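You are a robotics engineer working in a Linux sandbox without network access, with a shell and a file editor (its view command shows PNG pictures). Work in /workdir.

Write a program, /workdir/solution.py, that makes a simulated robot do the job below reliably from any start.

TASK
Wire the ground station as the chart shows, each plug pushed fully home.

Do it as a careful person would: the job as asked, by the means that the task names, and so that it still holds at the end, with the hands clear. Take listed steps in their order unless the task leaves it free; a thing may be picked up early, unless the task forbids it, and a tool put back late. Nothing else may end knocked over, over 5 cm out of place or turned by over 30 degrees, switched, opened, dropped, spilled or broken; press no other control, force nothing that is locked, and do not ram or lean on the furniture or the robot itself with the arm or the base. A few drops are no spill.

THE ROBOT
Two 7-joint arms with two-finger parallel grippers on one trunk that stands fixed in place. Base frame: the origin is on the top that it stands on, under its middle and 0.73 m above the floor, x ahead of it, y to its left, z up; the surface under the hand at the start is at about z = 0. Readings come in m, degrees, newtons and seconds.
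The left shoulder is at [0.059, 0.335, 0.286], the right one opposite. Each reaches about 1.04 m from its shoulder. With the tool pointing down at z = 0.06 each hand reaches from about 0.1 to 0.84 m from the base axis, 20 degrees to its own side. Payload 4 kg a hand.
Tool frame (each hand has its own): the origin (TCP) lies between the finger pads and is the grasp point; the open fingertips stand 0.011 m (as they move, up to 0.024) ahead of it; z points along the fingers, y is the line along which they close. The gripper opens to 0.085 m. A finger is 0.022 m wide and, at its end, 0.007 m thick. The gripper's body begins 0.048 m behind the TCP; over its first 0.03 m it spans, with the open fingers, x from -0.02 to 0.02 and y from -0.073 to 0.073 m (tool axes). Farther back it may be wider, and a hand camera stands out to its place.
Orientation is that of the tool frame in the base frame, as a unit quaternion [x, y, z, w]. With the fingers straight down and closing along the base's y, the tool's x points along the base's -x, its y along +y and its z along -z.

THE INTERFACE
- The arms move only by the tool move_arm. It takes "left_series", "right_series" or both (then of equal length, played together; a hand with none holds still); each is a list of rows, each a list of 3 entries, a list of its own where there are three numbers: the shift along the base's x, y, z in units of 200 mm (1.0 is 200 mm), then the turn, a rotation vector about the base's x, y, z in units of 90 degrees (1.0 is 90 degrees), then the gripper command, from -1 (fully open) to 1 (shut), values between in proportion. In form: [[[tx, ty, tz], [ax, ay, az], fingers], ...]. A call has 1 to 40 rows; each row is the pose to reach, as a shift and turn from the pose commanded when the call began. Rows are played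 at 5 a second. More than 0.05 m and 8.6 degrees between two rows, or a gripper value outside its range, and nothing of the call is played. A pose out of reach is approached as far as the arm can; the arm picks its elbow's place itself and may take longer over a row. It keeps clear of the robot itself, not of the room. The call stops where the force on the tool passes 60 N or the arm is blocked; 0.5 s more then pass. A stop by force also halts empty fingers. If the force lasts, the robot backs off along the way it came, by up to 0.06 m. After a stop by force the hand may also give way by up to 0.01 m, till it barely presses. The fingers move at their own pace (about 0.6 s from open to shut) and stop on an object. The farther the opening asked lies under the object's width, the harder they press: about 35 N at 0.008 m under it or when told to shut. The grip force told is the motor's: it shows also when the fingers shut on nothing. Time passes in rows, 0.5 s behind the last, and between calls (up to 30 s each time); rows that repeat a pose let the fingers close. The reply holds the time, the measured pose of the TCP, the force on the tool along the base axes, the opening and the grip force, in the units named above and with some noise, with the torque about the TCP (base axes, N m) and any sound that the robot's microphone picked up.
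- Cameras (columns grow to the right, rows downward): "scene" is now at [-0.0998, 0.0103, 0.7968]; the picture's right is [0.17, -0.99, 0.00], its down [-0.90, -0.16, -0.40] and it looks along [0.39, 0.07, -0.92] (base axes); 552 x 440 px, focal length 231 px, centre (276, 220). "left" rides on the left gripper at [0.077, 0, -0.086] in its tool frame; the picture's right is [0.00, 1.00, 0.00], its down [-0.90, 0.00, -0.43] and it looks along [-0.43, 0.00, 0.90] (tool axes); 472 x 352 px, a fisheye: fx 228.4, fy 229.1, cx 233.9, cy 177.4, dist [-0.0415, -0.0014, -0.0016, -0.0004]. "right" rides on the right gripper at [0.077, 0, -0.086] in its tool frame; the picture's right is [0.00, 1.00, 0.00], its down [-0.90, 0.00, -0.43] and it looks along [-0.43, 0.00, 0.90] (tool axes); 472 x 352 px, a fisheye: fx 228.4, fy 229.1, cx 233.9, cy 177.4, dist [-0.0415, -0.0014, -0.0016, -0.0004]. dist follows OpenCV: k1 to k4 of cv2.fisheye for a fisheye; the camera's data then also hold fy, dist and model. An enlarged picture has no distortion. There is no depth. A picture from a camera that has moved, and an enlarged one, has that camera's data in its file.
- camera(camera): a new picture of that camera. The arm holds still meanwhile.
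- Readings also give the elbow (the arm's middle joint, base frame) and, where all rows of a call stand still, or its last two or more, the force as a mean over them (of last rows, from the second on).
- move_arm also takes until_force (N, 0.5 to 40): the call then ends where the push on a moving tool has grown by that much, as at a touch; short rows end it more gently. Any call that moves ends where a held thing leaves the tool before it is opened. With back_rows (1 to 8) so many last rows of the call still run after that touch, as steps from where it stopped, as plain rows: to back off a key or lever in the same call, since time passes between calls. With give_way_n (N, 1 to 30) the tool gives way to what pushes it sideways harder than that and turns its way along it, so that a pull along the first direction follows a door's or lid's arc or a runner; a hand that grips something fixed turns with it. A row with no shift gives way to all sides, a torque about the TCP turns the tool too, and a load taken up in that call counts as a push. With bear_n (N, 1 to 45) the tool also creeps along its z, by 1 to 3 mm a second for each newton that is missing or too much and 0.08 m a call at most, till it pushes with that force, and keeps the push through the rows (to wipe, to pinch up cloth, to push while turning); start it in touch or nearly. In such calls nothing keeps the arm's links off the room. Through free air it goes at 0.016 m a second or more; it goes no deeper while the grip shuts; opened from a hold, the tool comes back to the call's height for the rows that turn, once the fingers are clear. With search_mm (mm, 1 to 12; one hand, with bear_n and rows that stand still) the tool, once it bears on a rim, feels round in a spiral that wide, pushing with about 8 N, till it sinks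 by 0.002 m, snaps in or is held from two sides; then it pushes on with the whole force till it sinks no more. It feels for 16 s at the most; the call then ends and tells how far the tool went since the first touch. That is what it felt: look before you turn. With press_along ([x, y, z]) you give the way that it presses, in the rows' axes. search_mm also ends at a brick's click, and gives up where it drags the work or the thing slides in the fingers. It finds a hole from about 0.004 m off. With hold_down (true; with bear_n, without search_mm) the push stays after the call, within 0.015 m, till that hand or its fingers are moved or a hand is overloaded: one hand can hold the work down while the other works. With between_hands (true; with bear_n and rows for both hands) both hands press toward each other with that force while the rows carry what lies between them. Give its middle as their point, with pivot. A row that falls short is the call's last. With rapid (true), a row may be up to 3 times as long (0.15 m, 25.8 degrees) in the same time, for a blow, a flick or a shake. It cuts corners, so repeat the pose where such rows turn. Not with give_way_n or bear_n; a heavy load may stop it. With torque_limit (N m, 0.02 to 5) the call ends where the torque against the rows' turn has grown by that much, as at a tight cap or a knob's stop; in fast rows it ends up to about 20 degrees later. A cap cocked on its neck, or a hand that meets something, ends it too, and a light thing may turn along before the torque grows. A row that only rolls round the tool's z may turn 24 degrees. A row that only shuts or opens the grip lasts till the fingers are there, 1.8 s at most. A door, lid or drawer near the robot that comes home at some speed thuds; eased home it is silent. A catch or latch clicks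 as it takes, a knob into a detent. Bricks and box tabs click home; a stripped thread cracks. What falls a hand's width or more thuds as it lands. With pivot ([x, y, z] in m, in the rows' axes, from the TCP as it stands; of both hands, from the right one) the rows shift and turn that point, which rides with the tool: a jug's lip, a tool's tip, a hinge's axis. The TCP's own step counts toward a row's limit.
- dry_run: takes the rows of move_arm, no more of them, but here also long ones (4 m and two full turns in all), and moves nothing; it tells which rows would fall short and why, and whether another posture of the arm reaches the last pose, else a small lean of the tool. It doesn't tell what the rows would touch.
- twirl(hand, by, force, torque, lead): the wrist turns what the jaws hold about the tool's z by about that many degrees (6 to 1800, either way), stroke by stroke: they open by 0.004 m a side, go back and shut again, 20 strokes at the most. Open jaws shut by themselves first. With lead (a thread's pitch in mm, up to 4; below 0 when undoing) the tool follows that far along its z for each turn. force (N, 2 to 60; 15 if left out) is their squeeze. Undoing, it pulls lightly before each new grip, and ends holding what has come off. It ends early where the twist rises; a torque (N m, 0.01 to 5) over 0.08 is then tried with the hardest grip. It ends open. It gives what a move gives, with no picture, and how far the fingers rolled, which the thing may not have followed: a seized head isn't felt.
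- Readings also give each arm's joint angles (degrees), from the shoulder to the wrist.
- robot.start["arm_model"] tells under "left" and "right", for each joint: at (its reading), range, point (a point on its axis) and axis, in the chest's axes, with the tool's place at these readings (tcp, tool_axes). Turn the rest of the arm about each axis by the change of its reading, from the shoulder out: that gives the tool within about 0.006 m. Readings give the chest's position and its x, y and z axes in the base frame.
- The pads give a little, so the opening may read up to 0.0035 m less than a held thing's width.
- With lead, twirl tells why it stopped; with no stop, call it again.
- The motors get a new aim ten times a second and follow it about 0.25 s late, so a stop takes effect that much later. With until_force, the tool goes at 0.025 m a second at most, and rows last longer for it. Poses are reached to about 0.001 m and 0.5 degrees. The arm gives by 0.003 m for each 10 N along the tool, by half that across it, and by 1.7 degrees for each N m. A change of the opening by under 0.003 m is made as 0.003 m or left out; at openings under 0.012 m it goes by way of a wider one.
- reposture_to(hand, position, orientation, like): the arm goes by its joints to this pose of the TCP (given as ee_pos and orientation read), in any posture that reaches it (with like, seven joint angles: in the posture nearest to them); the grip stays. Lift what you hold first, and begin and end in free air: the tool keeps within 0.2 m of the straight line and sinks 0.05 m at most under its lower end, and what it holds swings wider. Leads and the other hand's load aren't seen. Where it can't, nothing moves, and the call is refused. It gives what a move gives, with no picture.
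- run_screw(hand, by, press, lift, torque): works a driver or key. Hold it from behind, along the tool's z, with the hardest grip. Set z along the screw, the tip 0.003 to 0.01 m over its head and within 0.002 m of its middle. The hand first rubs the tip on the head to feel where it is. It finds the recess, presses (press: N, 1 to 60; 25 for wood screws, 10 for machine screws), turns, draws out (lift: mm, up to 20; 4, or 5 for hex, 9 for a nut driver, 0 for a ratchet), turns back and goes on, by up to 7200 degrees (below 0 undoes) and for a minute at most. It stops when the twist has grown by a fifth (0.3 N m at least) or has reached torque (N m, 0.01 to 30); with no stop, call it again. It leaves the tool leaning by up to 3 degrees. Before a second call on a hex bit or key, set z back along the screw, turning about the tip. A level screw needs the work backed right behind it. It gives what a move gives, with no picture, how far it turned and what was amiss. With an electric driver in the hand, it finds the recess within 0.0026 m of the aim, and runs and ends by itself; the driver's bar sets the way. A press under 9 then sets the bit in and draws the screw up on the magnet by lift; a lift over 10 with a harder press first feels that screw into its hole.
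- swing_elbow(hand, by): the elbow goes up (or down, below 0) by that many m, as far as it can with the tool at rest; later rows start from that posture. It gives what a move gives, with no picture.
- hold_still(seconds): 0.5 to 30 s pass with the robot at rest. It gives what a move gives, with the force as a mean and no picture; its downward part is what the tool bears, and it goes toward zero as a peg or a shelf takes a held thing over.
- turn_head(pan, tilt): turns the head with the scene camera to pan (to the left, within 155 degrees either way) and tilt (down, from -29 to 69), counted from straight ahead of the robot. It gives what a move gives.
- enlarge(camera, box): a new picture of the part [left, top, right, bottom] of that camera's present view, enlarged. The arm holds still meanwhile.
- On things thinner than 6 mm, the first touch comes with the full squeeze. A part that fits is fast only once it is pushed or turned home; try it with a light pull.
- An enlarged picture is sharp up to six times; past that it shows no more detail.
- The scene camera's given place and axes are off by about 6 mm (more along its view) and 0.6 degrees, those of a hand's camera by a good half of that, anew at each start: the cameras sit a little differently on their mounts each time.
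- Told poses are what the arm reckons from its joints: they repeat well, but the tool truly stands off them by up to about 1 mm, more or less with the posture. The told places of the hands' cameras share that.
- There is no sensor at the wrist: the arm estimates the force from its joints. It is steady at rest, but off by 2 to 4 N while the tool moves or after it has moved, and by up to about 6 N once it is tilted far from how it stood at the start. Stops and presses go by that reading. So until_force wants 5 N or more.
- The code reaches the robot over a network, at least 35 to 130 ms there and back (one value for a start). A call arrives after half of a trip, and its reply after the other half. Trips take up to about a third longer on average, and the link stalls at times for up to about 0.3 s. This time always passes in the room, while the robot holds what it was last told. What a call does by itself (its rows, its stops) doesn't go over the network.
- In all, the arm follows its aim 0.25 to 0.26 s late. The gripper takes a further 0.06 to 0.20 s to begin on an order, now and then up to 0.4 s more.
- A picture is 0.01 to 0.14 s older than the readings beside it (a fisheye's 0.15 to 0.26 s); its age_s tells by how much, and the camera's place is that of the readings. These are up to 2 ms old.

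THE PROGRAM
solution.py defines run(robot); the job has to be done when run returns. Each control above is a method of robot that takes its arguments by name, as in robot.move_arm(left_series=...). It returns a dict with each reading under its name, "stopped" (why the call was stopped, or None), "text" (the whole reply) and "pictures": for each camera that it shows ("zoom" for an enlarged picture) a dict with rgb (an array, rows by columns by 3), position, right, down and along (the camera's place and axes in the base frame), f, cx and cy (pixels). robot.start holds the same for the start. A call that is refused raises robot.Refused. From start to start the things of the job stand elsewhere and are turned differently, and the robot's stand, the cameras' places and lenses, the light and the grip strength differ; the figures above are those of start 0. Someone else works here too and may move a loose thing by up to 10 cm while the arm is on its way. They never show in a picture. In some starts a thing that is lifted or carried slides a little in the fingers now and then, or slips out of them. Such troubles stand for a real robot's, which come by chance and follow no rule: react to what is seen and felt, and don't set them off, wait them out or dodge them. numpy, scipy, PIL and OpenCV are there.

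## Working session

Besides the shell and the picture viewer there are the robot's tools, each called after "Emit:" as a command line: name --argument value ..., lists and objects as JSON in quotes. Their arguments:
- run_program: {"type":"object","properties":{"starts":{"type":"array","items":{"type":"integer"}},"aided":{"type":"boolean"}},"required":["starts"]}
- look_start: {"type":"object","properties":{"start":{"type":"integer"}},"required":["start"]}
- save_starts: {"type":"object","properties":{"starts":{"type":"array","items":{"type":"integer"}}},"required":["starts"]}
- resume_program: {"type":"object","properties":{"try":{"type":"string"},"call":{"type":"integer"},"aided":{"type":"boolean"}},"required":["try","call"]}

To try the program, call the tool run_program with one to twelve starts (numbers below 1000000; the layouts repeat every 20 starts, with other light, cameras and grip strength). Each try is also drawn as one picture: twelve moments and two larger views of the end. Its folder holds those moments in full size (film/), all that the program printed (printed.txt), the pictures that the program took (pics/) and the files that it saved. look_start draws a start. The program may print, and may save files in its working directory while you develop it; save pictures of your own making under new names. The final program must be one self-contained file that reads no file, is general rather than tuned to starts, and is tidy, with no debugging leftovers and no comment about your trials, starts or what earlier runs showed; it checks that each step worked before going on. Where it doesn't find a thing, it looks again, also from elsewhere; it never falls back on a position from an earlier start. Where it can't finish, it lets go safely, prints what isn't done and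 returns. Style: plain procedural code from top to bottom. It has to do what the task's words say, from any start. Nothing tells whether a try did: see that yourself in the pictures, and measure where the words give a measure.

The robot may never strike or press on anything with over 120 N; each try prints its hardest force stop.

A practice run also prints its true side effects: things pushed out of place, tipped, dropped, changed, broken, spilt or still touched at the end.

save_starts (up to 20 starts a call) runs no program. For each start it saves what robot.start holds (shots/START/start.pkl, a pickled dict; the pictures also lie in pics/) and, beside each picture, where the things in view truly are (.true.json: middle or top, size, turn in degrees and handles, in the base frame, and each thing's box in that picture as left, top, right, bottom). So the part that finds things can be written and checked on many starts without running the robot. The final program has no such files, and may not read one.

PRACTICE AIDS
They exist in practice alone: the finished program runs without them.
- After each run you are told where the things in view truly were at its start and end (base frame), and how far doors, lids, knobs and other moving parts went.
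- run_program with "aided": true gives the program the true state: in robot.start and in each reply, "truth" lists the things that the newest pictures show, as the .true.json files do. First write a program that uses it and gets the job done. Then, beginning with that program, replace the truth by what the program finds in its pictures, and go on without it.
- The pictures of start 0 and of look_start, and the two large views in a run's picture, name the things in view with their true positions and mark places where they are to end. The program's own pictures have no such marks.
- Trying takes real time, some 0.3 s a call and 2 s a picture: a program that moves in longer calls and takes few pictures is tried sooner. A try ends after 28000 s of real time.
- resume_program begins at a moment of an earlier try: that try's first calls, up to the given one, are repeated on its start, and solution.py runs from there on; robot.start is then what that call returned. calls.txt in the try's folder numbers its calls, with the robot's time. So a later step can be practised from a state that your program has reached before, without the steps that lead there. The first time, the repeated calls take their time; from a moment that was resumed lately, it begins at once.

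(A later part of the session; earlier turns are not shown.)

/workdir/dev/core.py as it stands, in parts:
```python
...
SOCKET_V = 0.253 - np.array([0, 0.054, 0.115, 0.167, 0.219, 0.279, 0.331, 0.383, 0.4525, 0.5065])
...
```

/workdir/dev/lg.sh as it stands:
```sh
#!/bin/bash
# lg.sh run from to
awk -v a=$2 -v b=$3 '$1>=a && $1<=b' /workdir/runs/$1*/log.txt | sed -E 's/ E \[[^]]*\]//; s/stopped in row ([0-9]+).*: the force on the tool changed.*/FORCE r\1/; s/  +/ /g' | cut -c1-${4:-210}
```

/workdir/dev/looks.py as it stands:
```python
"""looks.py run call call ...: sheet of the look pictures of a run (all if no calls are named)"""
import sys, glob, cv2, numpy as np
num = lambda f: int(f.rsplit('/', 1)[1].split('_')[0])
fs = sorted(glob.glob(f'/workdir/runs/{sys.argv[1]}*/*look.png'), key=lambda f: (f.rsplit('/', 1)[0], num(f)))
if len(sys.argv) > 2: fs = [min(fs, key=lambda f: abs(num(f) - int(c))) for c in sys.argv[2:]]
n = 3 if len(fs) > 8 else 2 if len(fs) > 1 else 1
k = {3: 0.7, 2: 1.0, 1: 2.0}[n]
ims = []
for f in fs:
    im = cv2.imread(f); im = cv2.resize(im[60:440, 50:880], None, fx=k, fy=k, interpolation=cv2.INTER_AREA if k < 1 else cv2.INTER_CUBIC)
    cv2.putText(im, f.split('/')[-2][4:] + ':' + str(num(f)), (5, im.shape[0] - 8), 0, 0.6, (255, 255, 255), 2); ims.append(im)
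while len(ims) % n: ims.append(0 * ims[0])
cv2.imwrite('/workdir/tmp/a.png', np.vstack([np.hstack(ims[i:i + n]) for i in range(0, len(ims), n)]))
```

```bash
cd /workdir && cat > tmp/push.py <<'EOF'
import sys, re, glob, numpy as np
sys.path.insert(0,'dev')
from core import SOCKET_V
rows=[]
for f in sorted(glob.glob('runs/0[12]*_start*/log.txt')):
    L=[l for l in open(f) if ' LOOK ' in l or ' STEP ' in l]
    def leads(l):
        out=[]
        for part in l.split('LOOK')[1].split('|'):
            w=part.split()
            ends=[]
            for t in w[1:3]:
                m=re.match(r'\((-?\d+),(-?\d+),(-?\d+);(\S+)\)',t)
                if m: ends.append((int(m[1]),int(m[2]),int(m[3]),float(m[4])))
                else:
                    m=re.match(r'S(\d)',t)
                    ends.append(int(m[1]) if m else None)
            out.append(ends)
        return out
    for i in range(1,len(L)-1):
        m=re.search(r'STEP (\w) \((-?\d+),(-?\d+),(-?\d+);\S+\) (\w+) .* to (\d) ',L[i])
        if not m or ' LOOK ' not in L[i-1] or ' LOOK ' not in L[i+1]: continue
        p=(int(m[2]),int(m[3])); s=int(m[6])
        b=[e for e in leads(L[i-1]) if any(isinstance(x,tuple) and x[:2]==p for x in e)]
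        a=[e for e in leads(L[i+1]) if s in e]
        if not b or not a: continue
        o=[x for x in b[0] if not(isinstance(x,tuple) and x[:2]==p)]
        o2=[x for x in a[0] if x!=s]
        if not(o and o2 and isinstance(o[0],tuple) and isinstance(o2[0],tuple)): continue
        o,o2=np.array(o[0][:2]),np.array(o2[0][:2]); S=np.array([-13,SOCKET_V[s]*1000]); p=np.array(p)
        d=(o-p)/np.linalg.norm(o-p)
        rows.append((f.split('/')[1],s,p,int(m[4]),o,o2,np.linalg.norm(o-p),np.linalg.norm(o-S),np.linalg.norm(o2-S),(o2-o)@d,(S-p)@d))
rows.sort(key=lambda r:-r[9])
print(len(rows))
for r in rows[:45]: print('%s S%d from %s h%d other %s -> %s  span %.0f, unmoved %.0f, after %.0f push %.0f along %.0f'%r)
import collections
for lo,hi in ((0,200),(200,250),(250,300),(300,350),(350,400),(400,600)):
    x=np.array([r[9] for r in rows if lo<=r[7]<hi]); 
    if len(x): print(lo,hi,len(x),np.percentile(x,[10,50,90,100]).round())
for lo,hi in ((-300,0),(0,50),(50,100),(100,150),(150,200),(200,250),(250,300),(300,600)):
    x=np.array([r[9] for r in rows if lo<=r[10]<hi]); 
    if len(x): print('along',lo,hi,len(x),np.percentile(x,[10,50,90,100]).round())
EOF
python tmp/push.py
```

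```text
279
027_start160 S2 from [-237 -241] h-101 other [-259  194] -> [-304  365]  span 436, unmoved 252, after 369 push 173 along 367
027_start166 S4 from [-250  280] h91 other [-212 -156] -> [-202 -240]  span 438, unmoved 275, after 333 push 85 along 266
017_start118 S4 from [-98 252] h89 other [-105 -186] -> [ -93 -270]  span 438, unmoved 238, after 314 push 84 along 217
017_start114 S3 from [-94 239] h116 other [ -83 -181] -> [ -81 -263]  span 420, unmoved 276, after 356 push 82 along 155
018_start120 S2 from [-237 -243] h-100 other [-253  182] -> [-294  262]  span 425, unmoved 244, after 307 push 81 along 372
020_start158 S2 from [-126 -321] h-84 other [-173  115] -> [-159  197]  span 439, unmoved 162, after 157 push 80 along 444
020_start154 S3 from [-93 241] h115 other [ -84 -181] -> [ -84 -260]  span 422, unmoved 276, after 353 push 79 along 157
018_start127 S2 from [-219 -248] h-85 other [-238  185] -> [-225  264]  span 433, unmoved 230, after 247 push 78 along 377
020_start153 S3 from [-99 269] h108 other [ -93 -157] -> [ -82 -228]  span 426, unmoved 256, after 321 push 71 along 184
027_start171 S4 from [-96 274] h91 other [ -98 -147] -> [ -80 -217]  span 421, unmoved 200, after 260 push 70 along 240
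018_start131 S4 from [-95 276] h92 other [ -98 -148] -> [ -81 -218]  span 424, unmoved 201, after 261 push 70 along 241
017_start113 S3 from [-97 264] h103 other [ -93 -167] -> [ -84 -228]  span 431, unmoved 265, after 322 push 61 along 179
020_start158 S4 from [-98 251] h89 other [-105 -186] -> [-108 -243]  span 437, unmoved 238, after 293 push 57 along 216
017_start119 S5 from [-69 223] h91 other [ -54 -216] -> [ -45 -270]  span 439, unmoved 194, after 246 push 54 along 251
017_start110 S4 from [-71 312] h81 other [-122 -124] -> [-116 -175]  span 439, unmoved 192, after 233 push 50 along 269
016_start23 S3 from [-94 276] h110 other [ -99 -145] -> [-107 -194]  span 421, unmoved 246, after 295 push 49 along 189
020_start154 S2 from [-191 -145] h-88 other [-196  294] -> [-187  341]  span 439, unmoved 240, after 267 push 47 along 281
017_start107 S2 from [-220 -248] h-90 other [-239  185] -> [-238  229]  span 433, unmoved 231, after 243 push 44 along 377
013_start0 S2 from [-238 -245] h-101 other [-249  173] -> [-276  216]  span 418, unmoved 239, after 274 push 44 along 377
015_start3 S3 from [-93 276] h113 other [ -96 -143] -> [-109 -183]  span 419, unmoved 244, after 286 push 40 along 189
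015_start2 S4 from [-115  267] h115 other [ -99 -157] -> [-104 -197]  span 424, unmoved 209, after 248 push 40 along 237
018_start126 S4 from [-249  280] h94 other [-222 -159] -> [-219 -196]  span 440, unmoved 284, after 309 push 37 along 260
018_start132 S4 from [-66 189] h83 other [-107 -247] -> [-109 -283]  span 438, unmoved 296, after 331 push 36 along 149
020_start152 S4 from [-66 189] h82 other [-105 -248] -> [-104 -284]  span 439, unmoved 297, after 331 push 36 along 150
020_start159 S5 from [-249  187] h92 other [-225 -253] -> [-224 -287]  span 441, unmoved 311, after 336 push 34 along 226
018_start139 S5 from [-250  186] h93 other [-225 -253] -> [-223 -285]  span 440, unmoved 311, after 333 push 32 along 225
017_start114 S2 from [-192 -145] h-87 other [-197  294] -> [-194  325]  span 439, unmoved 241, after 260 push 31 along 281
016_start45 S6 from [-212 -346] h-90 other [-203   93] -> [-199  122]  span 439, unmoved 256, after 273 push 29 along 272
017_start118 S2 from [-127 -321] h-83 other [-172  116] -> [-176  144]  span 439, unmoved 161, after 163 push 28 along 445
016_start37 S7 from [ -70 -318] h-96 other [-88 119] -> [-80 146]  span 437, unmoved 260, after 284 push 27 along 185
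018_start135 S5 from [-217  166] h88 other [-218 -273] -> [-219 -299]  span 439, unmoved 321, after 342 push 26 along 192
017_start119 S4 from [-65 172] h74 other [ -99 -219] -> [-104 -244]  span 392, unmoved 267, after 293 push 25 along 133
020_start158 S5 from [-268  189] h87 other [-285 -249] -> [-288 -274]  span 438, unmoved 352, after 370 push 25 along 205
015_start2 S7 from [-114 -350] h-77 other [-213   77] -> [-214  102]  span 438, unmoved 288, after 307 push 25 along 192
027_start167 S3 from [-258  276] h90 other [-252 -164] -> [-252 -187]  span 440, unmoved 346, after 363 push 23 along 193
018_start135 S0 from [-151  243] h126 other [-111 -109] -> [-107 -129]  span 354, unmoved 375, after 393 push 20 along 6
027_start167 S4 from [-245  192] h90 other [-218 -248] -> [-218 -265]  span 441, unmoved 349, after 363 push 17 along 172
018_start139 S7 from [ -95 -323] h-96 other [-106  114] -> [-99 131]  span 437, unmoved 261, after 275 push 17 along 191
016_start39 S5 from [-250  186] h91 other [-225 -253] -> [-225 -269]  span 440, unmoved 311, after 322 push 16 along 225
020_start156 S7 from [ -55 -345] h-94 other [-111   89] -> [-125  103]  span 438, unmoved 240, after 259 push 16 along 208
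027_start162 S1 from [-191  111] h126 other [-117 -163] -> [-117 -179]  span 284, unmoved 377, after 392 push 15 along -39
017_start118 S5 from [-268  191] h87 other [-285 -248] -> [-287 -262]  span 439, unmoved 351, after 362 push 14 along 207
016_start39 S4 from [-106  305] h115 other [-114 -111] -> [-125 -124]  span 416, unmoved 177, after 194 push 13 along 269
018_start131 S3 from [-166  224] h86 other [-138 -209] -> [-136 -222]  span 434, unmoved 320, after 332 push 13 along 148
027_start171 S3 from [-167  225] h85 other [-139 -208] -> [-137 -221]  span 434, unmoved 320, after 331 push 13 along 149
0 200 14 [-1.  4. 65. 80.]
200 250 25 [-8. 16. 75. 84.]
250 300 24 [ -6.  25.  81. 173.]
300 350 20 [-9.  6. 27. 34.]
350 400 51 [-19.   1.  12.  25.]
400 600 135 [-154.  -79.  -23.   -6.]
along -300 0 95 [-212. -118.  -68.   15.]
along 0 50 54 [-72. -37.   1.  20.]
along 50 100 33 [-33. -11.   2.   8.]
along 100 150 31 [-11.   8.  13.  36.]
along 150 200 21 [ 0. 17. 71. 82.]
along 200 250 24 [-11.   2.  66.  84.]
along 250 300 11 [-13.  31.  54.  85.]
along 300 600 10 [  2.  44.  91. 173.]
```

```bash
cd /workdir && python dev/looks.py 027_start177 62 164 200 219 234 253 272 292 && grep -E ' (LOOK|STEP) ' runs/027_start177/log.txt | tail -14 | cut -c1-250
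```

```text
 165  266.5 STEP Y (-154,212,71;0.78) left tips 1.8 open 21 lean 0 run body-6 to 4 cost 1.11 1.4s
 182  305.2 LOOK R S0(-1.0,0.66) S6(1.9,0.64) | R S7(-1.0,0.67) S3(1.9,0.57) | R (-240,-192,-87;0.85) (-244,248,90;0.83) | Y (-183,140,77;0.79) (-263,-292,-95;0.82) | Y S4(1.9,0.56) (-89,-194,-29;0.73) 7s
 183  305.2 STEP Y (-89,-194,-29;0.73) right tips 1.8 open 21 lean 0 run body-6 to 8 cost 0.00 1.5s
 200  337.3 LOOK R S0(-1.0,0.66) S6(1.9,0.64) | R S7(-1.0,0.67) S3(1.9,0.57) | R (-240,-192,-87;0.85) (-244,248,90;0.83) | Y (-183,140,77;0.80) (-263,-292,-95;0.82) | Y S8(-1.9,0.63) S4(1.9,0.56) 6s
 201  337.3 STEP Y (-183,140,77;0.80) left tips 1.8 open 21 lean 0 run body-6 to 1 cost 2.69 1.5s
 219  375.7 LOOK R S0(-1.0,0.66) S6(1.9,0.64) | R S7(-1.0,0.67) S3(1.9,0.57) | R (-244,248,90;0.84) (-235,-192,-100;0.85) | Y S1(-1.0,0.64) (-242,-147,-115;0.72) | Y S8(-1.9,0.64) S4(1.9,0.56) 7s
 220  375.7 STEP Y (-242,-147,-115;0.72) left tips 4.5 open 17 lean 0 run body18 to [-271. -124.] cost 1.16 1.4s
 234  403.6 LOOK R S0(-1.0,0.66) S6(1.9,0.64) | R S7(-1.0,0.67) S3(1.9,0.57) | R (-244,247,90;0.83) (-234,-192,-95;0.83) | Y (-261,-105,-111;0.79) S1(1.9,0.64) | Y S8(-1.0,0.64) S4(1.9,0.56) 7s
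 235  403.6 STEP Y (-261,-105,-111;0.79) right tips 1.8 open 21 lean 0 run body-6 to 2 cost 0.02 1.1s
 253  450.4 LOOK R S0(-1.0,0.66) S6(1.9,0.64) | R S7(-1.0,0.67) S3(1.9,0.57) | R (-233,-189,-98;0.84) (-240,241,109;0.84) | Y S2(1.9,0.58) S1(1.9,0.65) | Y S8(-1.9,0.64) S4(1.9,0.56) 7s
 254  450.4 STEP R (-233,-189,-98;0.84) right tips 1.8 open 21 lean 0 run body-6 to 9 cost 2.78 1.1s
 272  489.1 LOOK R S0(-1.0,0.66) S6(1.9,0.64) | R S7(-1.0,0.67) S3(1.9,0.56) | R S9(-1.9,0.65) (-176,119,97;0.80) | Y S1(-0.0,0.65) S2(1.9,0.57) | Y S8(-1.9,0.64) S4(1.9,0.57) 5s
 273  489.1 STEP R (-176,119,97;0.80) left tips 4.5 open 21 lean 0 run body-6 to 5 cost 0.10 0.8s
 291  528.4 LOOK R S0(-1.0,0.66) S6(1.9,0.64) | R S7(-1.0,0.67) S3(2.9,0.54) | R S9(-1.0,0.65) S5(2.9,0.61) | Y S1(-0.0,0.57) S2(1.0,0.57) | Y S8(-1.9,0.63) S4(-3.8,0.48) 8s
```

View /workdir/tmp/a.png

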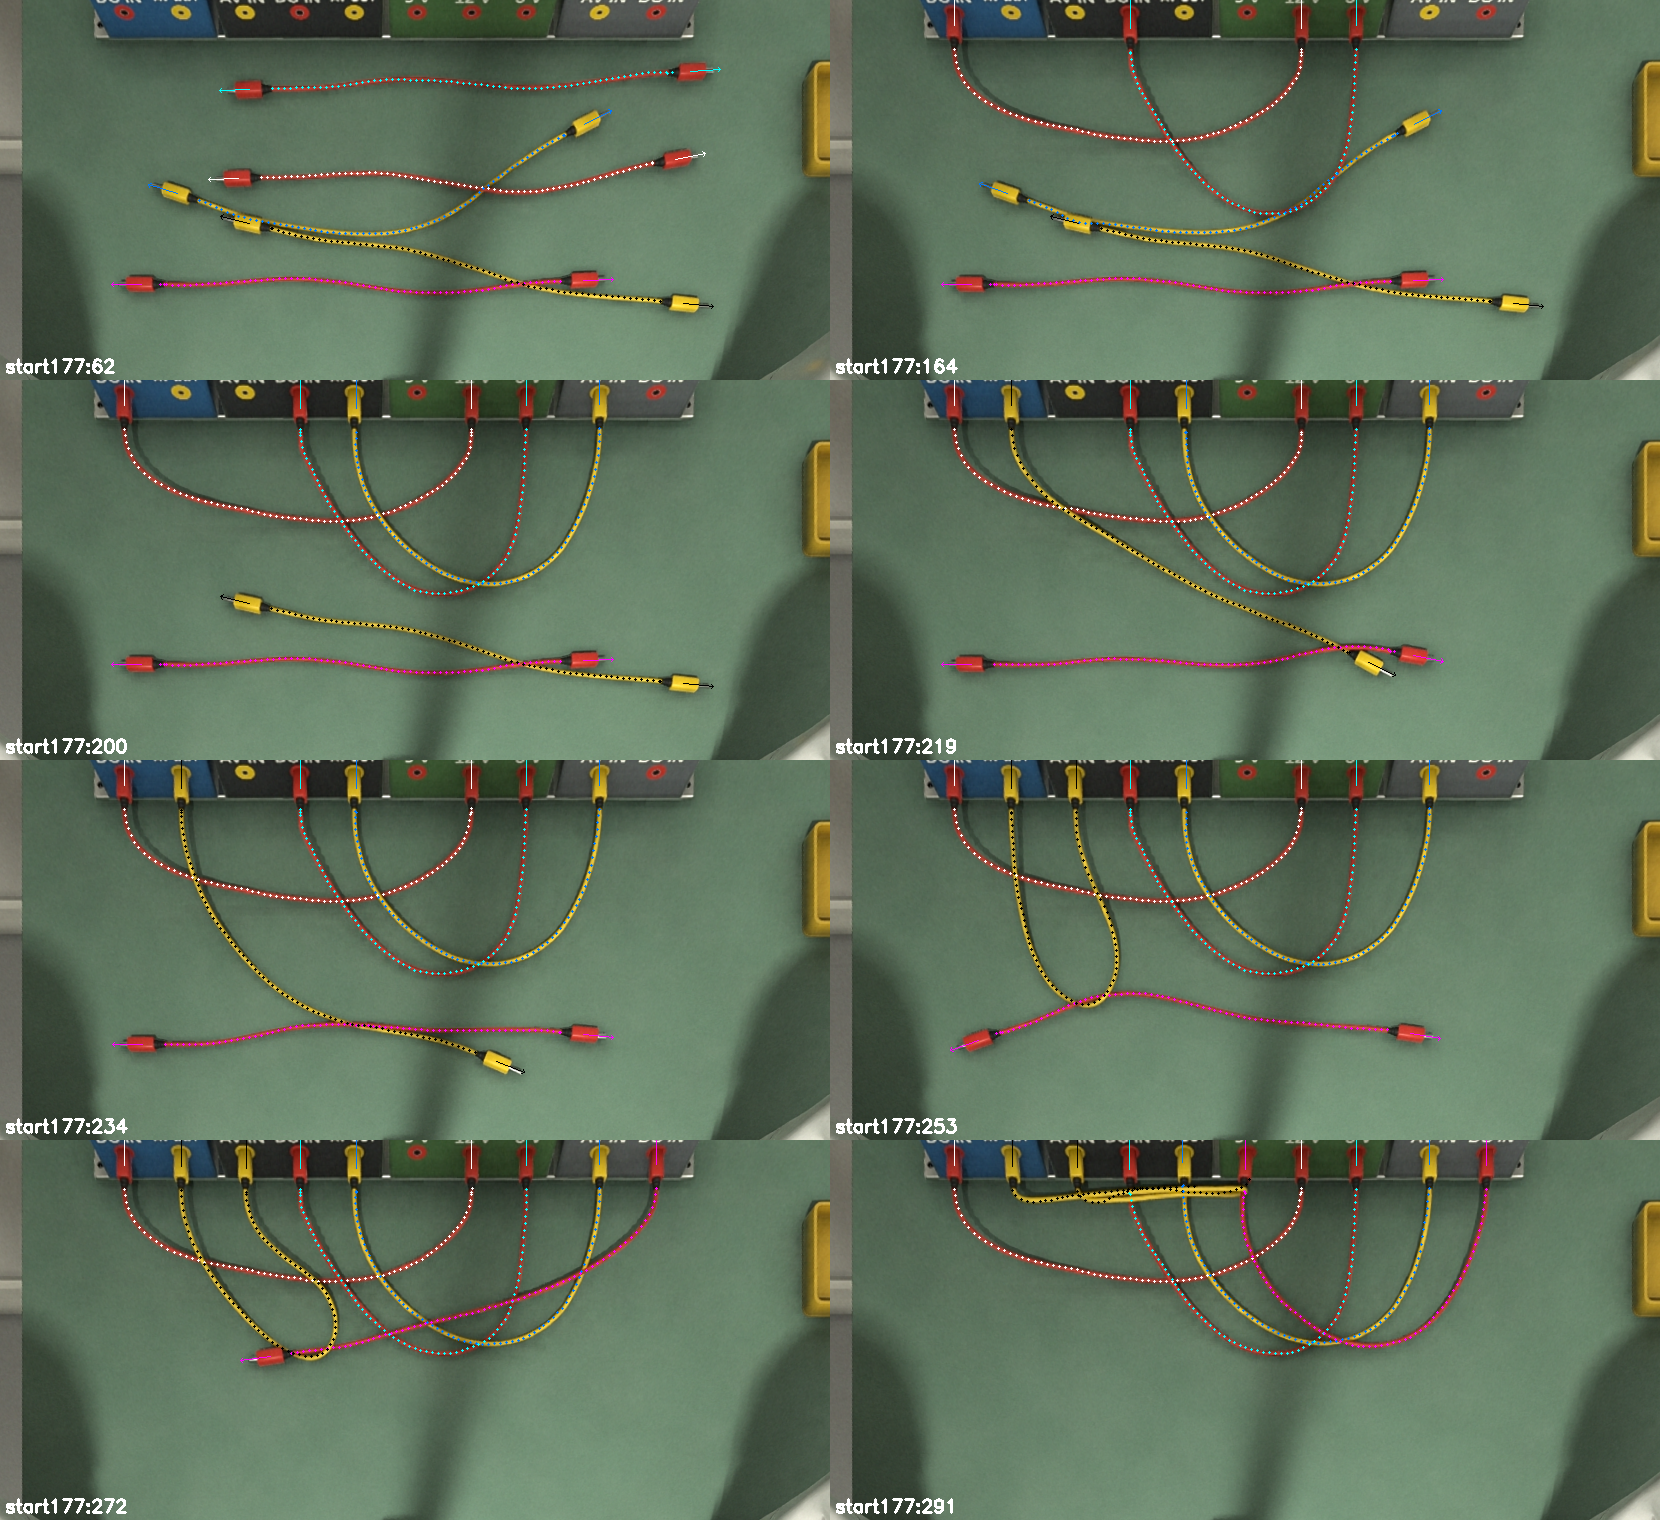

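```bash
cd /workdir && grep -n "60" runs/027_start163/log.txt | grep -i "force\|block" | cut -c1-300 | head; dev/lg.sh 027_start163 208 231 190; dev/lg.sh 027_start163 365 412 170 | grep -v "> [lr] [0-9]* \[" 
```

```text
192: 216  305.4   > l 16 {'until_force': 18} [0.5027, 0.307, 0.0974] F [2.3, -0.7, -0.6] w 0.0121 J [23, 35, 31, 105, 155, -46, -11] E [0.29, 0.23, 0.63]   stopped in row 3 (left hand): the force on the tool passed its limit at 60 N (the readings are from after the  9.9s
391: 404  583.5   > l 6 {'until_force': 8} [0.6086, 0.3254, 0.0622] F [1.6, -1.2, 2.0] w 0.0207 J [15, 48, 27, 83, 154, -53, 60] E [0.37, 0.25, 0.56]    1.0s
398: 408  589.1     > l 21 {'until_force': 20} [0.6111, 0.3235, 0.0623] F [0.1, -0.4, 0.7] w 0.0124 J [15, 49, 27, 81, 155, -55, 60] E [0.37, 0.25, 0.56]   stopped in row 7 (left hand): the force on the tool changed by as much as was asked; the commanded pose now li 3.2s
 208 288.3 STEP Y (-82,168,78;0.79) left tips 4.5 open 21 lean 0 run body-6 to 4 cost 0.10 1.7s
 208 288.3 take_hold []
 209 294.4 > l 14 [0.5008, 0.3052, 0.0835] F [2.1, 0.2, 1.2] w 0.0207 J [23, 36, 30, 105, 154, -44, -14] 2.3s
 210 294.4 SIGHT l d [0.7 1.5] turn -2 score 0.92
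 211 296.0 > l 3 [0.5024, 0.3063, 0.0452] F [1.3, -1.1, 0.5] w 0.0207 J [21, 40, 26, 107, 151, -38, -9] 0.9s
 212 297.7 > l 6 {'until_force': 8} [0.5022, 0.3065, 0.0283] F [1.1, -0.2, 1.4] w 0.0207 J [20, 42, 25, 107, 150, -36, -7] 2.7s
 213 299.1 > l 3 [0.5022, 0.3066, 0.0293] F [0.8, 0.1, 0.0] w 0.0148 J [20, 42, 25, 107, 150, -36, -7] 2.9s
 214 300.5 > l 3 [0.5021, 0.3065, 0.0291] F [0.9, 0.3, 0.2] w 0.0121 J [20, 42, 25, 107, 150, -36, -7] 3.4s
 215 301.8 > l 3 [0.5021, 0.3065, 0.0291] F [1.0, 0.3, 0.2] w 0.0121 J [20, 42, 25, 107, 150, -36, -7] 3.3s
 215 301.8 = True
 215 301.8 plug_in []
 216 305.4 > l 16 {'until_force': 18} [0.5027, 0.307, 0.0974] F [2.3, -0.7, -0.6] w 0.0121 J [23, 35, 31, 105, 155, -46, -11] stopped in row 3 (left hand): the force on the tool passed its l
 216 305.4 lay_aside []
 217 310.4 > l 8 {'until_force': 12} [0.4764, 0.3351, 0.048] F [4.3, -1.7, 4.6] w 0.0121 J [18, 38, 27, 112, 150, -35, -3] 17.0s
 218 312.2 > l 6 {'until_force': 8} [0.4765, 0.3351, 0.0321] F [6.7, -0.2, 1.7] w 0.0121 J [17, 40, 25, 113, 148, -32, -1] 5.8s
 219 314.4 > l 3 [0.4775, 0.3348, 0.0331] F [1.1, 0.0, 0.9] w 0.0248 J [17, 39, 25, 113, 148, -32, -1] 5.7s
 220 315.8 > l 4 [0.472, 0.3351, 0.0848] F [1.7, -0.8, -1.4] w 0.0252 J [21, 34, 31, 111, 153, -41, -5] 3.5s
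 221 316.7 > l 2 [0.4776, 0.3351, 0.0879] F [0.4, 0.0, -1.2] w 0.0248 J [21, 33, 31, 111, 153, -41, -5] 2.3s
 221 316.7 = False
 222 319.7 > l 12 [0.3411, 0.5892, 0.2203] F [1.2, 0.2, -0.3] w 0.0248 J [-3, 20, 52, 106, 162, -61, 0] 2.6s
 223 320.9 > l 0 [0.3412, 0.5894, 0.2203] F [2.1, 0.9, 0.4] w 0.0248 J [-11, 17, 40, 106, 167, -60, -5] 1.0s
 229 320.9 LOOK R S6(-1.0,0.79) S0(3.8,0.68) | R (-156,-330,-73;0.68) (-265,96,104;0.84) | R S3(-1.0,0.73) S7(-0.0,0.78) | Y S8(-0.0,0.76) (-118,167,96;0.80) | Y (-187,-130,-92;0.77) (-194,3
 230 320.9 STEP Y (-118,167,96;0.80) left tips 4.5 open 21 lean 0 run body-6 to 4 cost 0.50 1.8s
 230 320.9 take_hold []
 231 327.3 > l 13 [0.4763, 0.329, 0.0835] F [0.5, 0.2, 0.7] w 0.0207 J [18, 33, 25, 110, 158, -40, -32] 2.3s
 366 544.4 LOOK R S6(-1.0,0.80) S0(3.8,0.68) | R S5(-1.0,0.76) S9(-0.0,0.77) | R S3(-1.0,0.74) S7(-0.0,0.77) | Y S8(-0.0,0.76) S4(-1.0,0.76) | Y S2(-0.0,0.73) S1(-0.0,0.7
 366 544.4 visit_seat [0]
 369 550.6 SIGHT l S0 d [-4. -0.4] turn 3 score 0.81
 369 550.6 = [{score=0.814 colour=0 heading=-0.7339 socket=0 centre=[0.6131 0.3218 0.042 ]}]
 369 550.6 visit_seat [1]
 372 552.6 SIGHT l S1 d [-0. 0.4] turn -1 score 0.82
 372 552.6 = [{score=0.8223 colour=1 heading=-0.8037 socket=1 centre=[0.5783 0.2813 0.042 ]}]
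 372 552.6 visit_seat [2]
 375 554.6 SIGHT l S2 d [0. 0.8] turn 0 score 0.80
 375 554.6 = [{score=0.8028 colour=1 heading=-0.7863 socket=2 centre=[0.5354 0.2385 0.042 ]}]
 375 554.6 visit_seat [3]
 378 556.6 SIGHT l S3 d [0.4 0.4] turn 0 score 0.80
 378 556.6 = [{score=0.797 colour=0 heading=-0.7863 socket=3 centre=[0.4986 0.2012 0.042 ]}]
 378 556.6 visit_seat [4]
 381 558.6 SIGHT l S4 d [-0.4 0.8] turn 0 score 0.80
 381 558.6 = [{score=0.7956 colour=1 heading=-0.7863 socket=4 centre=[0.4615 0.1653 0.042 ]}]
 381 558.6 visit_seat [5]
 384 560.6 SIGHT l S5 d [0. 0.] turn 0 score 0.82
 384 560.6 = [{score=0.8191 colour=0 heading=-0.7863 socket=5 centre=[0.4188 0.1221 0.042 ]}]
 384 560.6 visit_seat [6]
 387 562.6 SIGHT l S6 d [-0.4 0.8] turn 0 score 0.81
 387 562.6 = [{score=0.8069 colour=0 heading=-0.7863 socket=6 centre=[0.3823 0.0862 0.042 ]}]
 387 562.6 visit_seat [7]
 390 564.7 SIGHT l S7 d [-0.4 0.8] turn 0 score 0.81
 390 564.7 = [{score=0.8105 colour=0 heading=-0.7863 socket=7 centre=[0.3455 0.0495 0.042 ]}]
 390 564.7 visit_seat [8]
 393 566.7 SIGHT l S8 d [-0.4 -0.4] turn 0 score 0.81
 393 566.7 = [{score=0.8143 colour=1 heading=-0.7863 socket=8 centre=[ 0.2954 -0.0005 0.042 ]}]
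 393 566.7 visit_seat [9]
 394 566.7 > dry left hand would fall short: row 2, 3, 4 (row 2: the arm would meet the other arm; short by 0.009 m and 0.0 degrees; no clear posture reaches the last 
 399 575.8 SIGHT r S9 d [ 0.4 -0.8] turn 0 score 0.80
 399 575.8 = [{score=0.8017 colour=0 heading=-0.7827 socket=9 centre=[ 0.2568 -0.0393 0.042 ]}]
 400 575.8 STEP R S0(3.8,0.68) left tips 37.8 open 21 lean 0 run body-6 to 0 cost 0.00 0.3s
 400 575.8 take_hold []
 402 580.2 SIGHT l S0 d [1.2 2. ] turn 3 score 0.81
 404 583.5 > l 6 {'until_force': 8} [0.6086, 0.3254, 0.0622] F [1.6, -1.2, 2.0] w 0.0207 J [15, 48, 27, 83, 154, -53, 60] 1.0s
 407 587.2 = True
 407 587.2 plug_in []
 407 587.2 push_home [left 0 False]
 408 589.1 > l 21 {'until_force': 20} [0.6111, 0.3235, 0.0623] F [0.1, -0.4, 0.7] w 0.0124 J [15, 49, 27, 81, 155, -55, 60] FORCE r7
 409 591.3 > l 20 {'until_force': 30} [0.6116, 0.3232, 0.0625] F [-0.9, -0.7, -0.5] w 0.0121 J [16, 50, 27, 80, 155, -57, 59] FORCE r8
 409 591.3 = True
 412 594.0 SIGHT l S0 d [-0.4 -0. ] turn 3 score 0.81
 412 594.0 = True
```

```bash
cd /workdir && grep -n "S0" runs/027_start163/log.txt | sed -E 's/.*(LOOK|SIGHT)(.*)(S0\([^)]*\)|S0 d.*).*/\1 \3/' | tr '\n' ';'; echo; dev/lg.sh 027_start163 128 142 190;  dev/lg.sh 027_start163 168 183 190; sed -n 1,60p dev/devextra.py | grep -n "S%d" ; python dev/looks.py 027_start163 143 161 184 207 229 366
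```

```text
SIGHT S0 d [0.  0.8] turn 0 score 0.82;LOOK S0(-1.0,0.74);LOOK S0(-1.0,0.74);LOOK S0(-0.0,0.75);LOOK S0(-0.0,0.75);LOOK S0(3.8,0.68);LOOK S0(3.8,0.69);LOOK S0(3.8,0.68);LOOK S0(3.8,0.69);LOOK S0(3.8,0.69);LOOK S0(3.8,0.70);LOOK S0(3.8,0.68);SIGHT S0 d [-4.  -0.4] turn 3 score 0.81;386: 400  575.8 STEP R S0(3.8,0.68) left tips 37.8 open 21 lean 0 run body-6 to 0 cost 0.00 0.3s;SIGHT S0 d [1.2 2. ] turn 3 score 0.81;SIGHT S0 d [-0.4 -0. ] turn 3 score 0.81;LOOK S0(-0.0,0.74);SIGHT S0 d [0. 0.] turn 2 score 0.79;
 128 157.4 > l 3 [0.5072, 0.3993, 0.0261] F [-0.2, -0.2, 1.0] w 0.0121 J [6, 43, 23, 105, 152, -36, -14] 1.0s
 128 157.4 = True
 128 157.4 plug_in []
 129 166.9 > l 18 {'until_force': 18} [0.5867, 0.3474, 0.0619] F [0.9, 0.5, 0.8] w 0.0121 J [13, 46, 26, 88, 155, -50, 66] 25.1s
 130 166.9 HOLD prior [-5.5 -0. 20.1] (array([-5.4, 0. , 20.1]), 'pitch 0.0 slide 0.1')
 131 168.3 > l 4 [0.6032, 0.3325, 0.0623] F [0.3, -0.4, 0.9] w 0.0121 J [14, 48, 26, 84, 155, -52, 64] 4.2s
 131 168.3 push_home [left 0 False]
 132 170.9 > l 24 {'until_force': 20} [0.6123, 0.3231, 0.0625] F [-0.7, 1.7, -0.1] w 0.0121 J [15, 49, 27, 82, 155, -54, 62] snap FORCE r10
 132 170.9 = True
 133 172.7 > l 3 [0.6123, 0.3228, 0.0625] F [1.1, 0.5, -0.1] w 0.0207 J [15, 49, 27, 82, 155, -54, 63] 1.6s
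 134 174.0 > l 4 [0.6119, 0.3222, 0.1172] F [0.9, 0.1, -0.2] w 0.0207 J [16, 44, 29, 80, 157, -60, 61] 1.0s
 135 174.0 SIGHT l S0 d [0. 0.8] turn 0 score 0.82
 135 174.0 = True
 136 178.4 > l 17 [0.3413, 0.59, 0.2204] F [1.0, -0.3, -0.2] w 0.0207 J [4, 24, 66, 107, 154, -64, 9] 3.6s
 137 180.7 > l 0 [0.3416, 0.5899, 0.2206] F [0.9, 0.8, 0.5] w 0.0207 J [-24, 15, 23, 106, 172, -59, -10] 1.6s
 168 227.2 > l 3 [0.3278, 0.1379, 0.0265] F [0.5, -0.2, 1.1] w 0.0121 J [47, 34, 16, 128, 152, -20, 118] 1.2s
 169 228.6 > l 3 [0.3278, 0.1379, 0.0265] F [0.5, -0.2, 1.1] w 0.0121 J [47, 34, 16, 128, 152, -20, 118] 1.6s
 169 228.6 = True
 169 228.6 plug_in []
 170 236.4 > l 17 {'until_force': 18} [0.3525, 0.1145, 0.0625] F [0.6, -1.4, 1.2] w 0.0121 J [66, 35, 42, 122, 139, -36, 50] 19.7s
 171 236.4 HOLD prior [-6. -0. 20.5] (array([-5. , 0. , 20.5]), 'pitch 0.0 slide 1.0')
 172 237.9 > l 4 [0.3685, 0.099, 0.0624] F [0.2, 1.0, -1.5] w 0.0121 J [65, 37, 42, 117, 139, -39, 47] 1.9s
 172 237.9 push_home [left 6 False]
 173 240.4 > l 25 {'until_force': 20} [0.3781, 0.0892, 0.0624] F [-1.9, 0.9, -0.6] w 0.0121 J [66, 39, 42, 115, 140, -41, 45] snap FORCE r10
 173 240.4 = True
 174 241.8 > l 3 [0.3781, 0.0892, 0.0624] F [0.7, 0.7, -0.1] w 0.0207 J [65, 38, 42, 115, 140, -41, 46] 1.3s
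 175 243.2 > l 4 [0.3783, 0.0896, 0.1174] F [-0.4, -0.8, -2.1] w 0.0207 J [69, 32, 47, 112, 147, -48, 40] 1.1s
 176 243.2 SIGHT l S6 d [0. 0.4] turn 0 score 0.82
 176 243.2 = True
 177 247.5 > l 17 [0.3417, 0.5893, 0.2199] F [0.5, -0.4, 0.0] w 0.0207 J [9, 31, 78, 106, 147, -69, 16] 2.7s
 178 249.7 > l 0 [0.3417, 0.5893, 0.2202] F [1.2, -0.9, 0.5] w 0.0207 J [-13, 17, 37, 106, 168, -60, -6] 1.3s
14:        return ('S%d(%.1f,%.2f)' % (p['socket'], -1000 * (uv[0] + 0.013), p['score']) if p['socket'] is not None else
```

View /workdir/tmp/a.png

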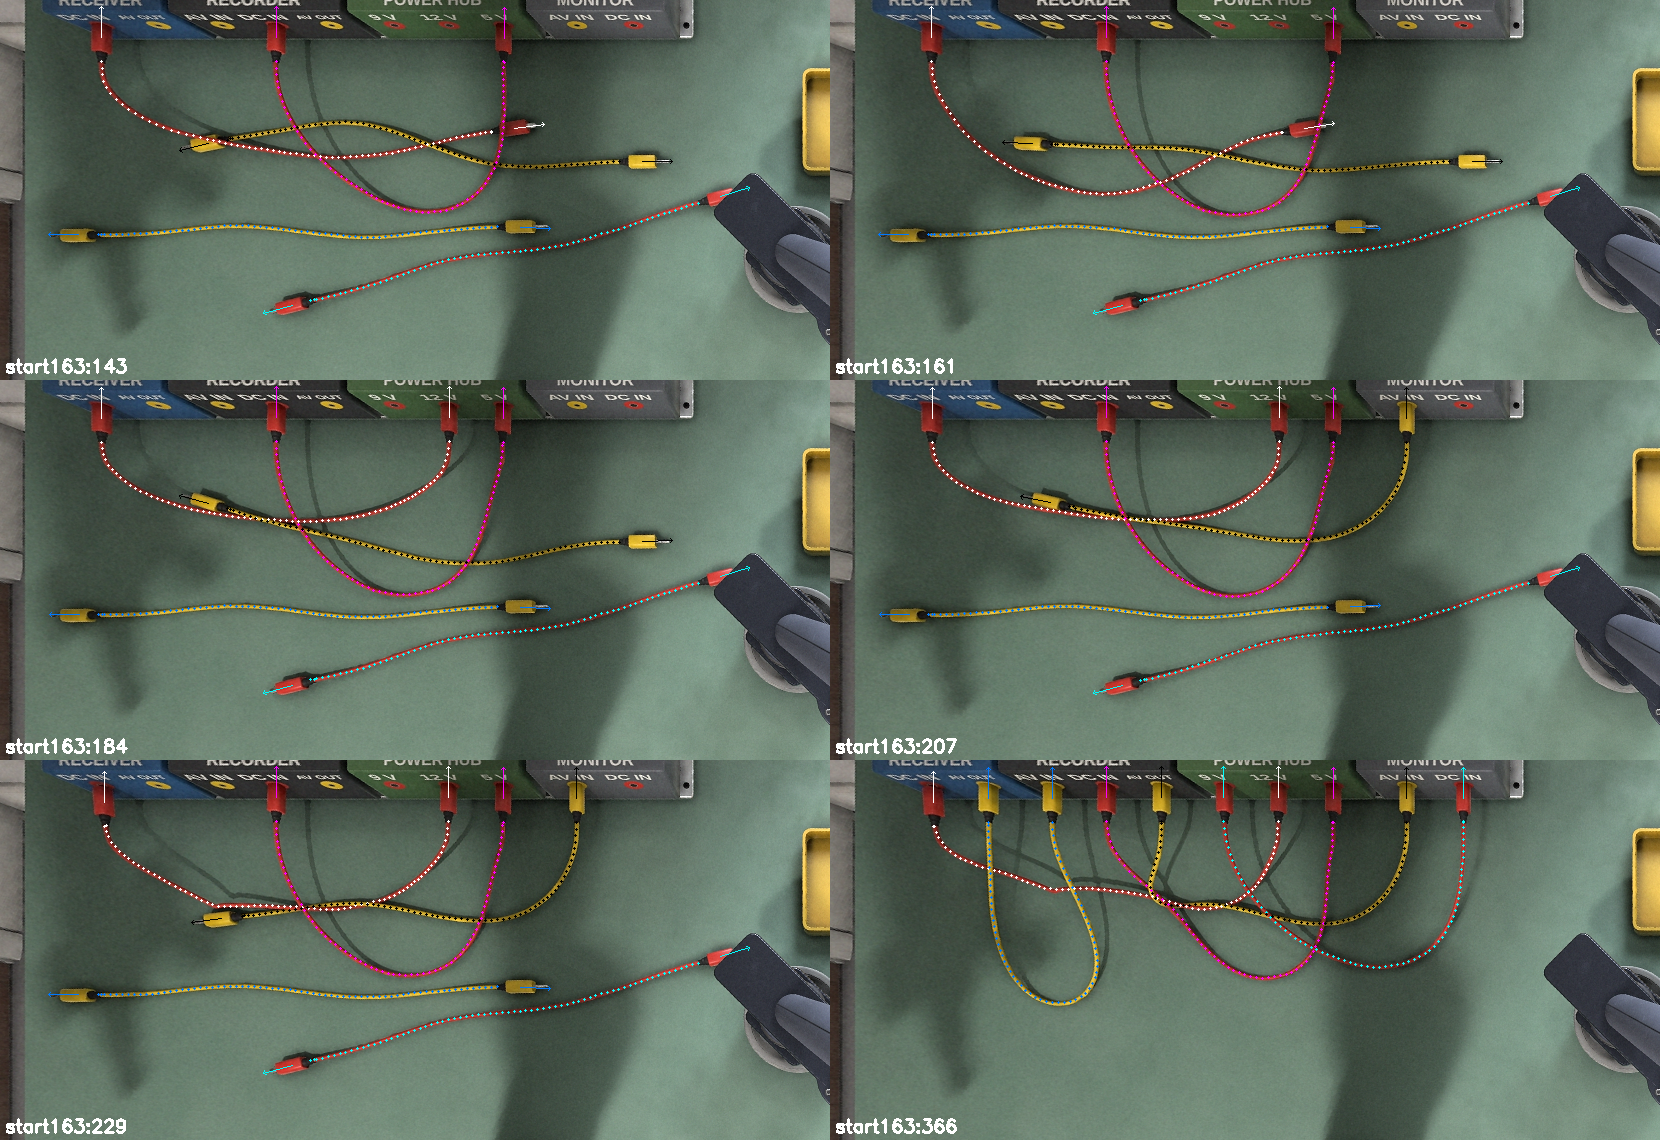

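```bash
cd /workdir && cat > tmp/w1.py <<'EOF'
import re, glob, sys, collections
cnt=collections.Counter()
for f in sorted(glob.glob('runs/%s_start*/log.txt'%sys.argv[1])):
    L=open(f).read().split('\n')
    for i,l in enumerate(L):
        if ' STEP ' in l and 'run body' in l:
            blk=[]
            for m in L[i+1:]:
                if ' LOOK ' in m or re.search(r'\d = (True|False)',m): break
                blk.append(m)
            k=[j for j,m in enumerate(blk) if "'until_force': 8" in m]
            if not k: continue
            w=[float(re.search(r' w (\S+)',m)[1])*1000 for m in blk[k[0]+1:] if ' w ' in m][:3]
            F=[re.search(r' F (\[.*?\])',m)[1] for m in blk[k[0]+1:] if ' w ' in m][:3]
            o=re.search(r'open (\d+) lean (\d+) run (\S+)',l)
            key=(o[1],o[2]!='0',tuple(round(x,1) for x in w))
            cnt[key]+=1
            if len(w)>1 and (w[0]>14.3 or w[1]>12.6): print(f.split('/')[1],l[:110],w)
for k in sorted(cnt): print(k,cnt[k])
EOF
python tmp/w1.py 027
```

```text
027_start162   64   61.7 STEP R (-25,86,86;0.81) left tips 7.5 open 21 lean 25 run body-6 to [-116.   81.] cost 1.94 2.6s [14.1, 14.1, 13.5]
027_start162   79   91.4 STEP Y (-26,304,86;0.75) right tips 7.5 open 21 lean 25 run body-6 to [-157.  218.] cost 2.87 2.2s [13.5, 13.5, 13.2]
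027_start162  130  206.8 STEP Y (-48,-160,-65;0.77) right tips 7.4 open 21 lean 25 run body-6 to [-100. -155.] cost 1.13 2. [14.1, 13.5, 13.5]
027_start163   98  104.3 STEP R (-44,231,70;0.77) left tips 4.0 open 17 lean 13 run body-6 to 3 cost 0.77 1.7s [13.6, 13.299999999999999, 12.1]
027_start163  208  288.3 STEP Y (-82,168,78;0.79) left tips 4.5 open 21 lean 0 run body-6 to 4 cost 0.10 1.7s [14.8, 12.1, 12.1]
027_start164   81   94.2 STEP R (-133,126,97;0.80) left tips 1.8 open 21 lean 0 run body-6 to 5 cost 0.00 2.4s [21.3, 21.3]
027_start164  109  151.2 STEP Y (-29,291,77;0.76) right tips 7.5 open 21 lean 25 run body-6 to [-100.  265.] cost 2.04 3.0s [14.0, 13.6, 13.6]
027_start165   70   69.0 STEP R (-43,-155,-81;0.83) right tips 4.0 open 17 lean 13 run body-6 to 7 cost 1.54 2.8s [13.6, 12.7, 12.7]
027_start165  115  143.4 STEP Y (-23,-313,-77;0.86) right tips 7.5 open 21 lean 25 run body-6 to [ -95. -228.] cost 1.57 5. [14.0, 13.6, 13.2]
027_start167   63   61.3 STEP R (-23,137,79;0.82) left tips 6.7 open 17 lean 25 run body-6 to [-114.   92.] cost 1.55 2.4s [13.6, 13.6, 13.6]
027_start168   65   67.2 STEP R (-45,-179,-86;0.78) right tips 7.5 open 21 lean 25 run body-6 to [ -95. -154.] cost 1.44 2. [13.6, 13.6, 13.299999999999999]
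027_start171   70   67.2 STEP R (-33,199,83;0.76) left tips 6.0 open 21 lean 19 run body-6 to [-122.  133.] cost 1.37 2.5s [14.1, 13.2, 12.9]
027_start176   64   63.4 STEP R (-23,193,77;0.78) left tips 7.5 open 21 lean 25 run body-6 to [-94. 168.] cost 1.54 2.8s [13.6, 13.299999999999999, 13.299999999999999]
027_start176   80   95.6 STEP R (-29,98,86;0.80) left tips 6.0 open 21 lean 19 run body-6 to [-117.   93.] cost 1.50 2.9s [13.6, 13.299999999999999, 12.8]
027_start177   81   97.6 STEP R (-35,-275,-70;0.79) left tips 8.6 open 21 lean 30 run body-6 to [ -89. -310.] cost 1.91 2.1 [14.0, 13.2, 13.2]
('17', False, (13.3, 11.9, 11.9)) 3
('17', False, (13.3, 12.1, 12.1)) 1
('17', False, (13.6, 12.1, 12.1)) 2
('17', False, (13.7, 12.0, 12.0)) 2
('17', False, (14.0, 11.9, 11.9)) 1
('17', False, (14.0, 12.0, 12.0)) 5
('17', True, (13.6, 12.4, 12.4)) 1
('17', True, (13.6, 12.7, 12.7)) 1
('17', True, (13.6, 13.3, 12.1)) 1
('17', True, (13.6, 13.6, 13.6)) 1
('17', True, (14.0, 12.0, 12.0)) 1
('21', False, (13.2, 12.0, 12.0)) 8
('21', False, (13.3, 11.9, 11.9)) 9
('21', False, (13.3, 12.1, 12.1)) 1
('21', False, (13.6, 11.9, 11.9)) 2
('21', False, (13.6, 12.0, 12.0)) 6
('21', False, (13.6, 12.1, 12.1)) 15
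('21', False, (13.6, 12.4, 12.4)) 1
('21', False, (13.6, 12.5, 12.0)) 1
('21', False, (13.7, 12.0, 12.0)) 6
('21', False, (13.9, 11.9, 11.9)) 5
('21', False, (13.9, 12.0, 12.0)) 5
('21', False, (13.9, 12.1, 12.1)) 5
('21', False, (14.0, 11.9, 11.9)) 3
('21', False, (14.0, 12.0, 12.0)) 36
('21', False, (14.1, 12.0, 12.0)) 17
('21', False, (14.8, 12.1, 12.1)) 1
('21', False, (21.3, 21.3)) 1
('21', True, (13.2, 12.0, 12.0)) 1
('21', True, (13.5, 13.5, 13.2)) 1
('21', True, (13.6, 12.0, 12.0)) 1
('21', True, (13.6, 13.3, 12.8)) 1
('21', True, (13.6, 13.3, 13.3)) 1
('21', True, (13.6, 13.6, 13.3)) 1
('21', True, (14.0, 13.2, 13.2)) 1
('21', True, (14.0, 13.6, 13.2)) 1
('21', True, (14.0, 13.6, 13.6)) 1
('21', True, (14.1, 13.2, 12.9)) 1
('21', True, (14.1, 13.5, 13.5)) 1
('21', True, (14.1, 14.1, 13.5)) 1
```

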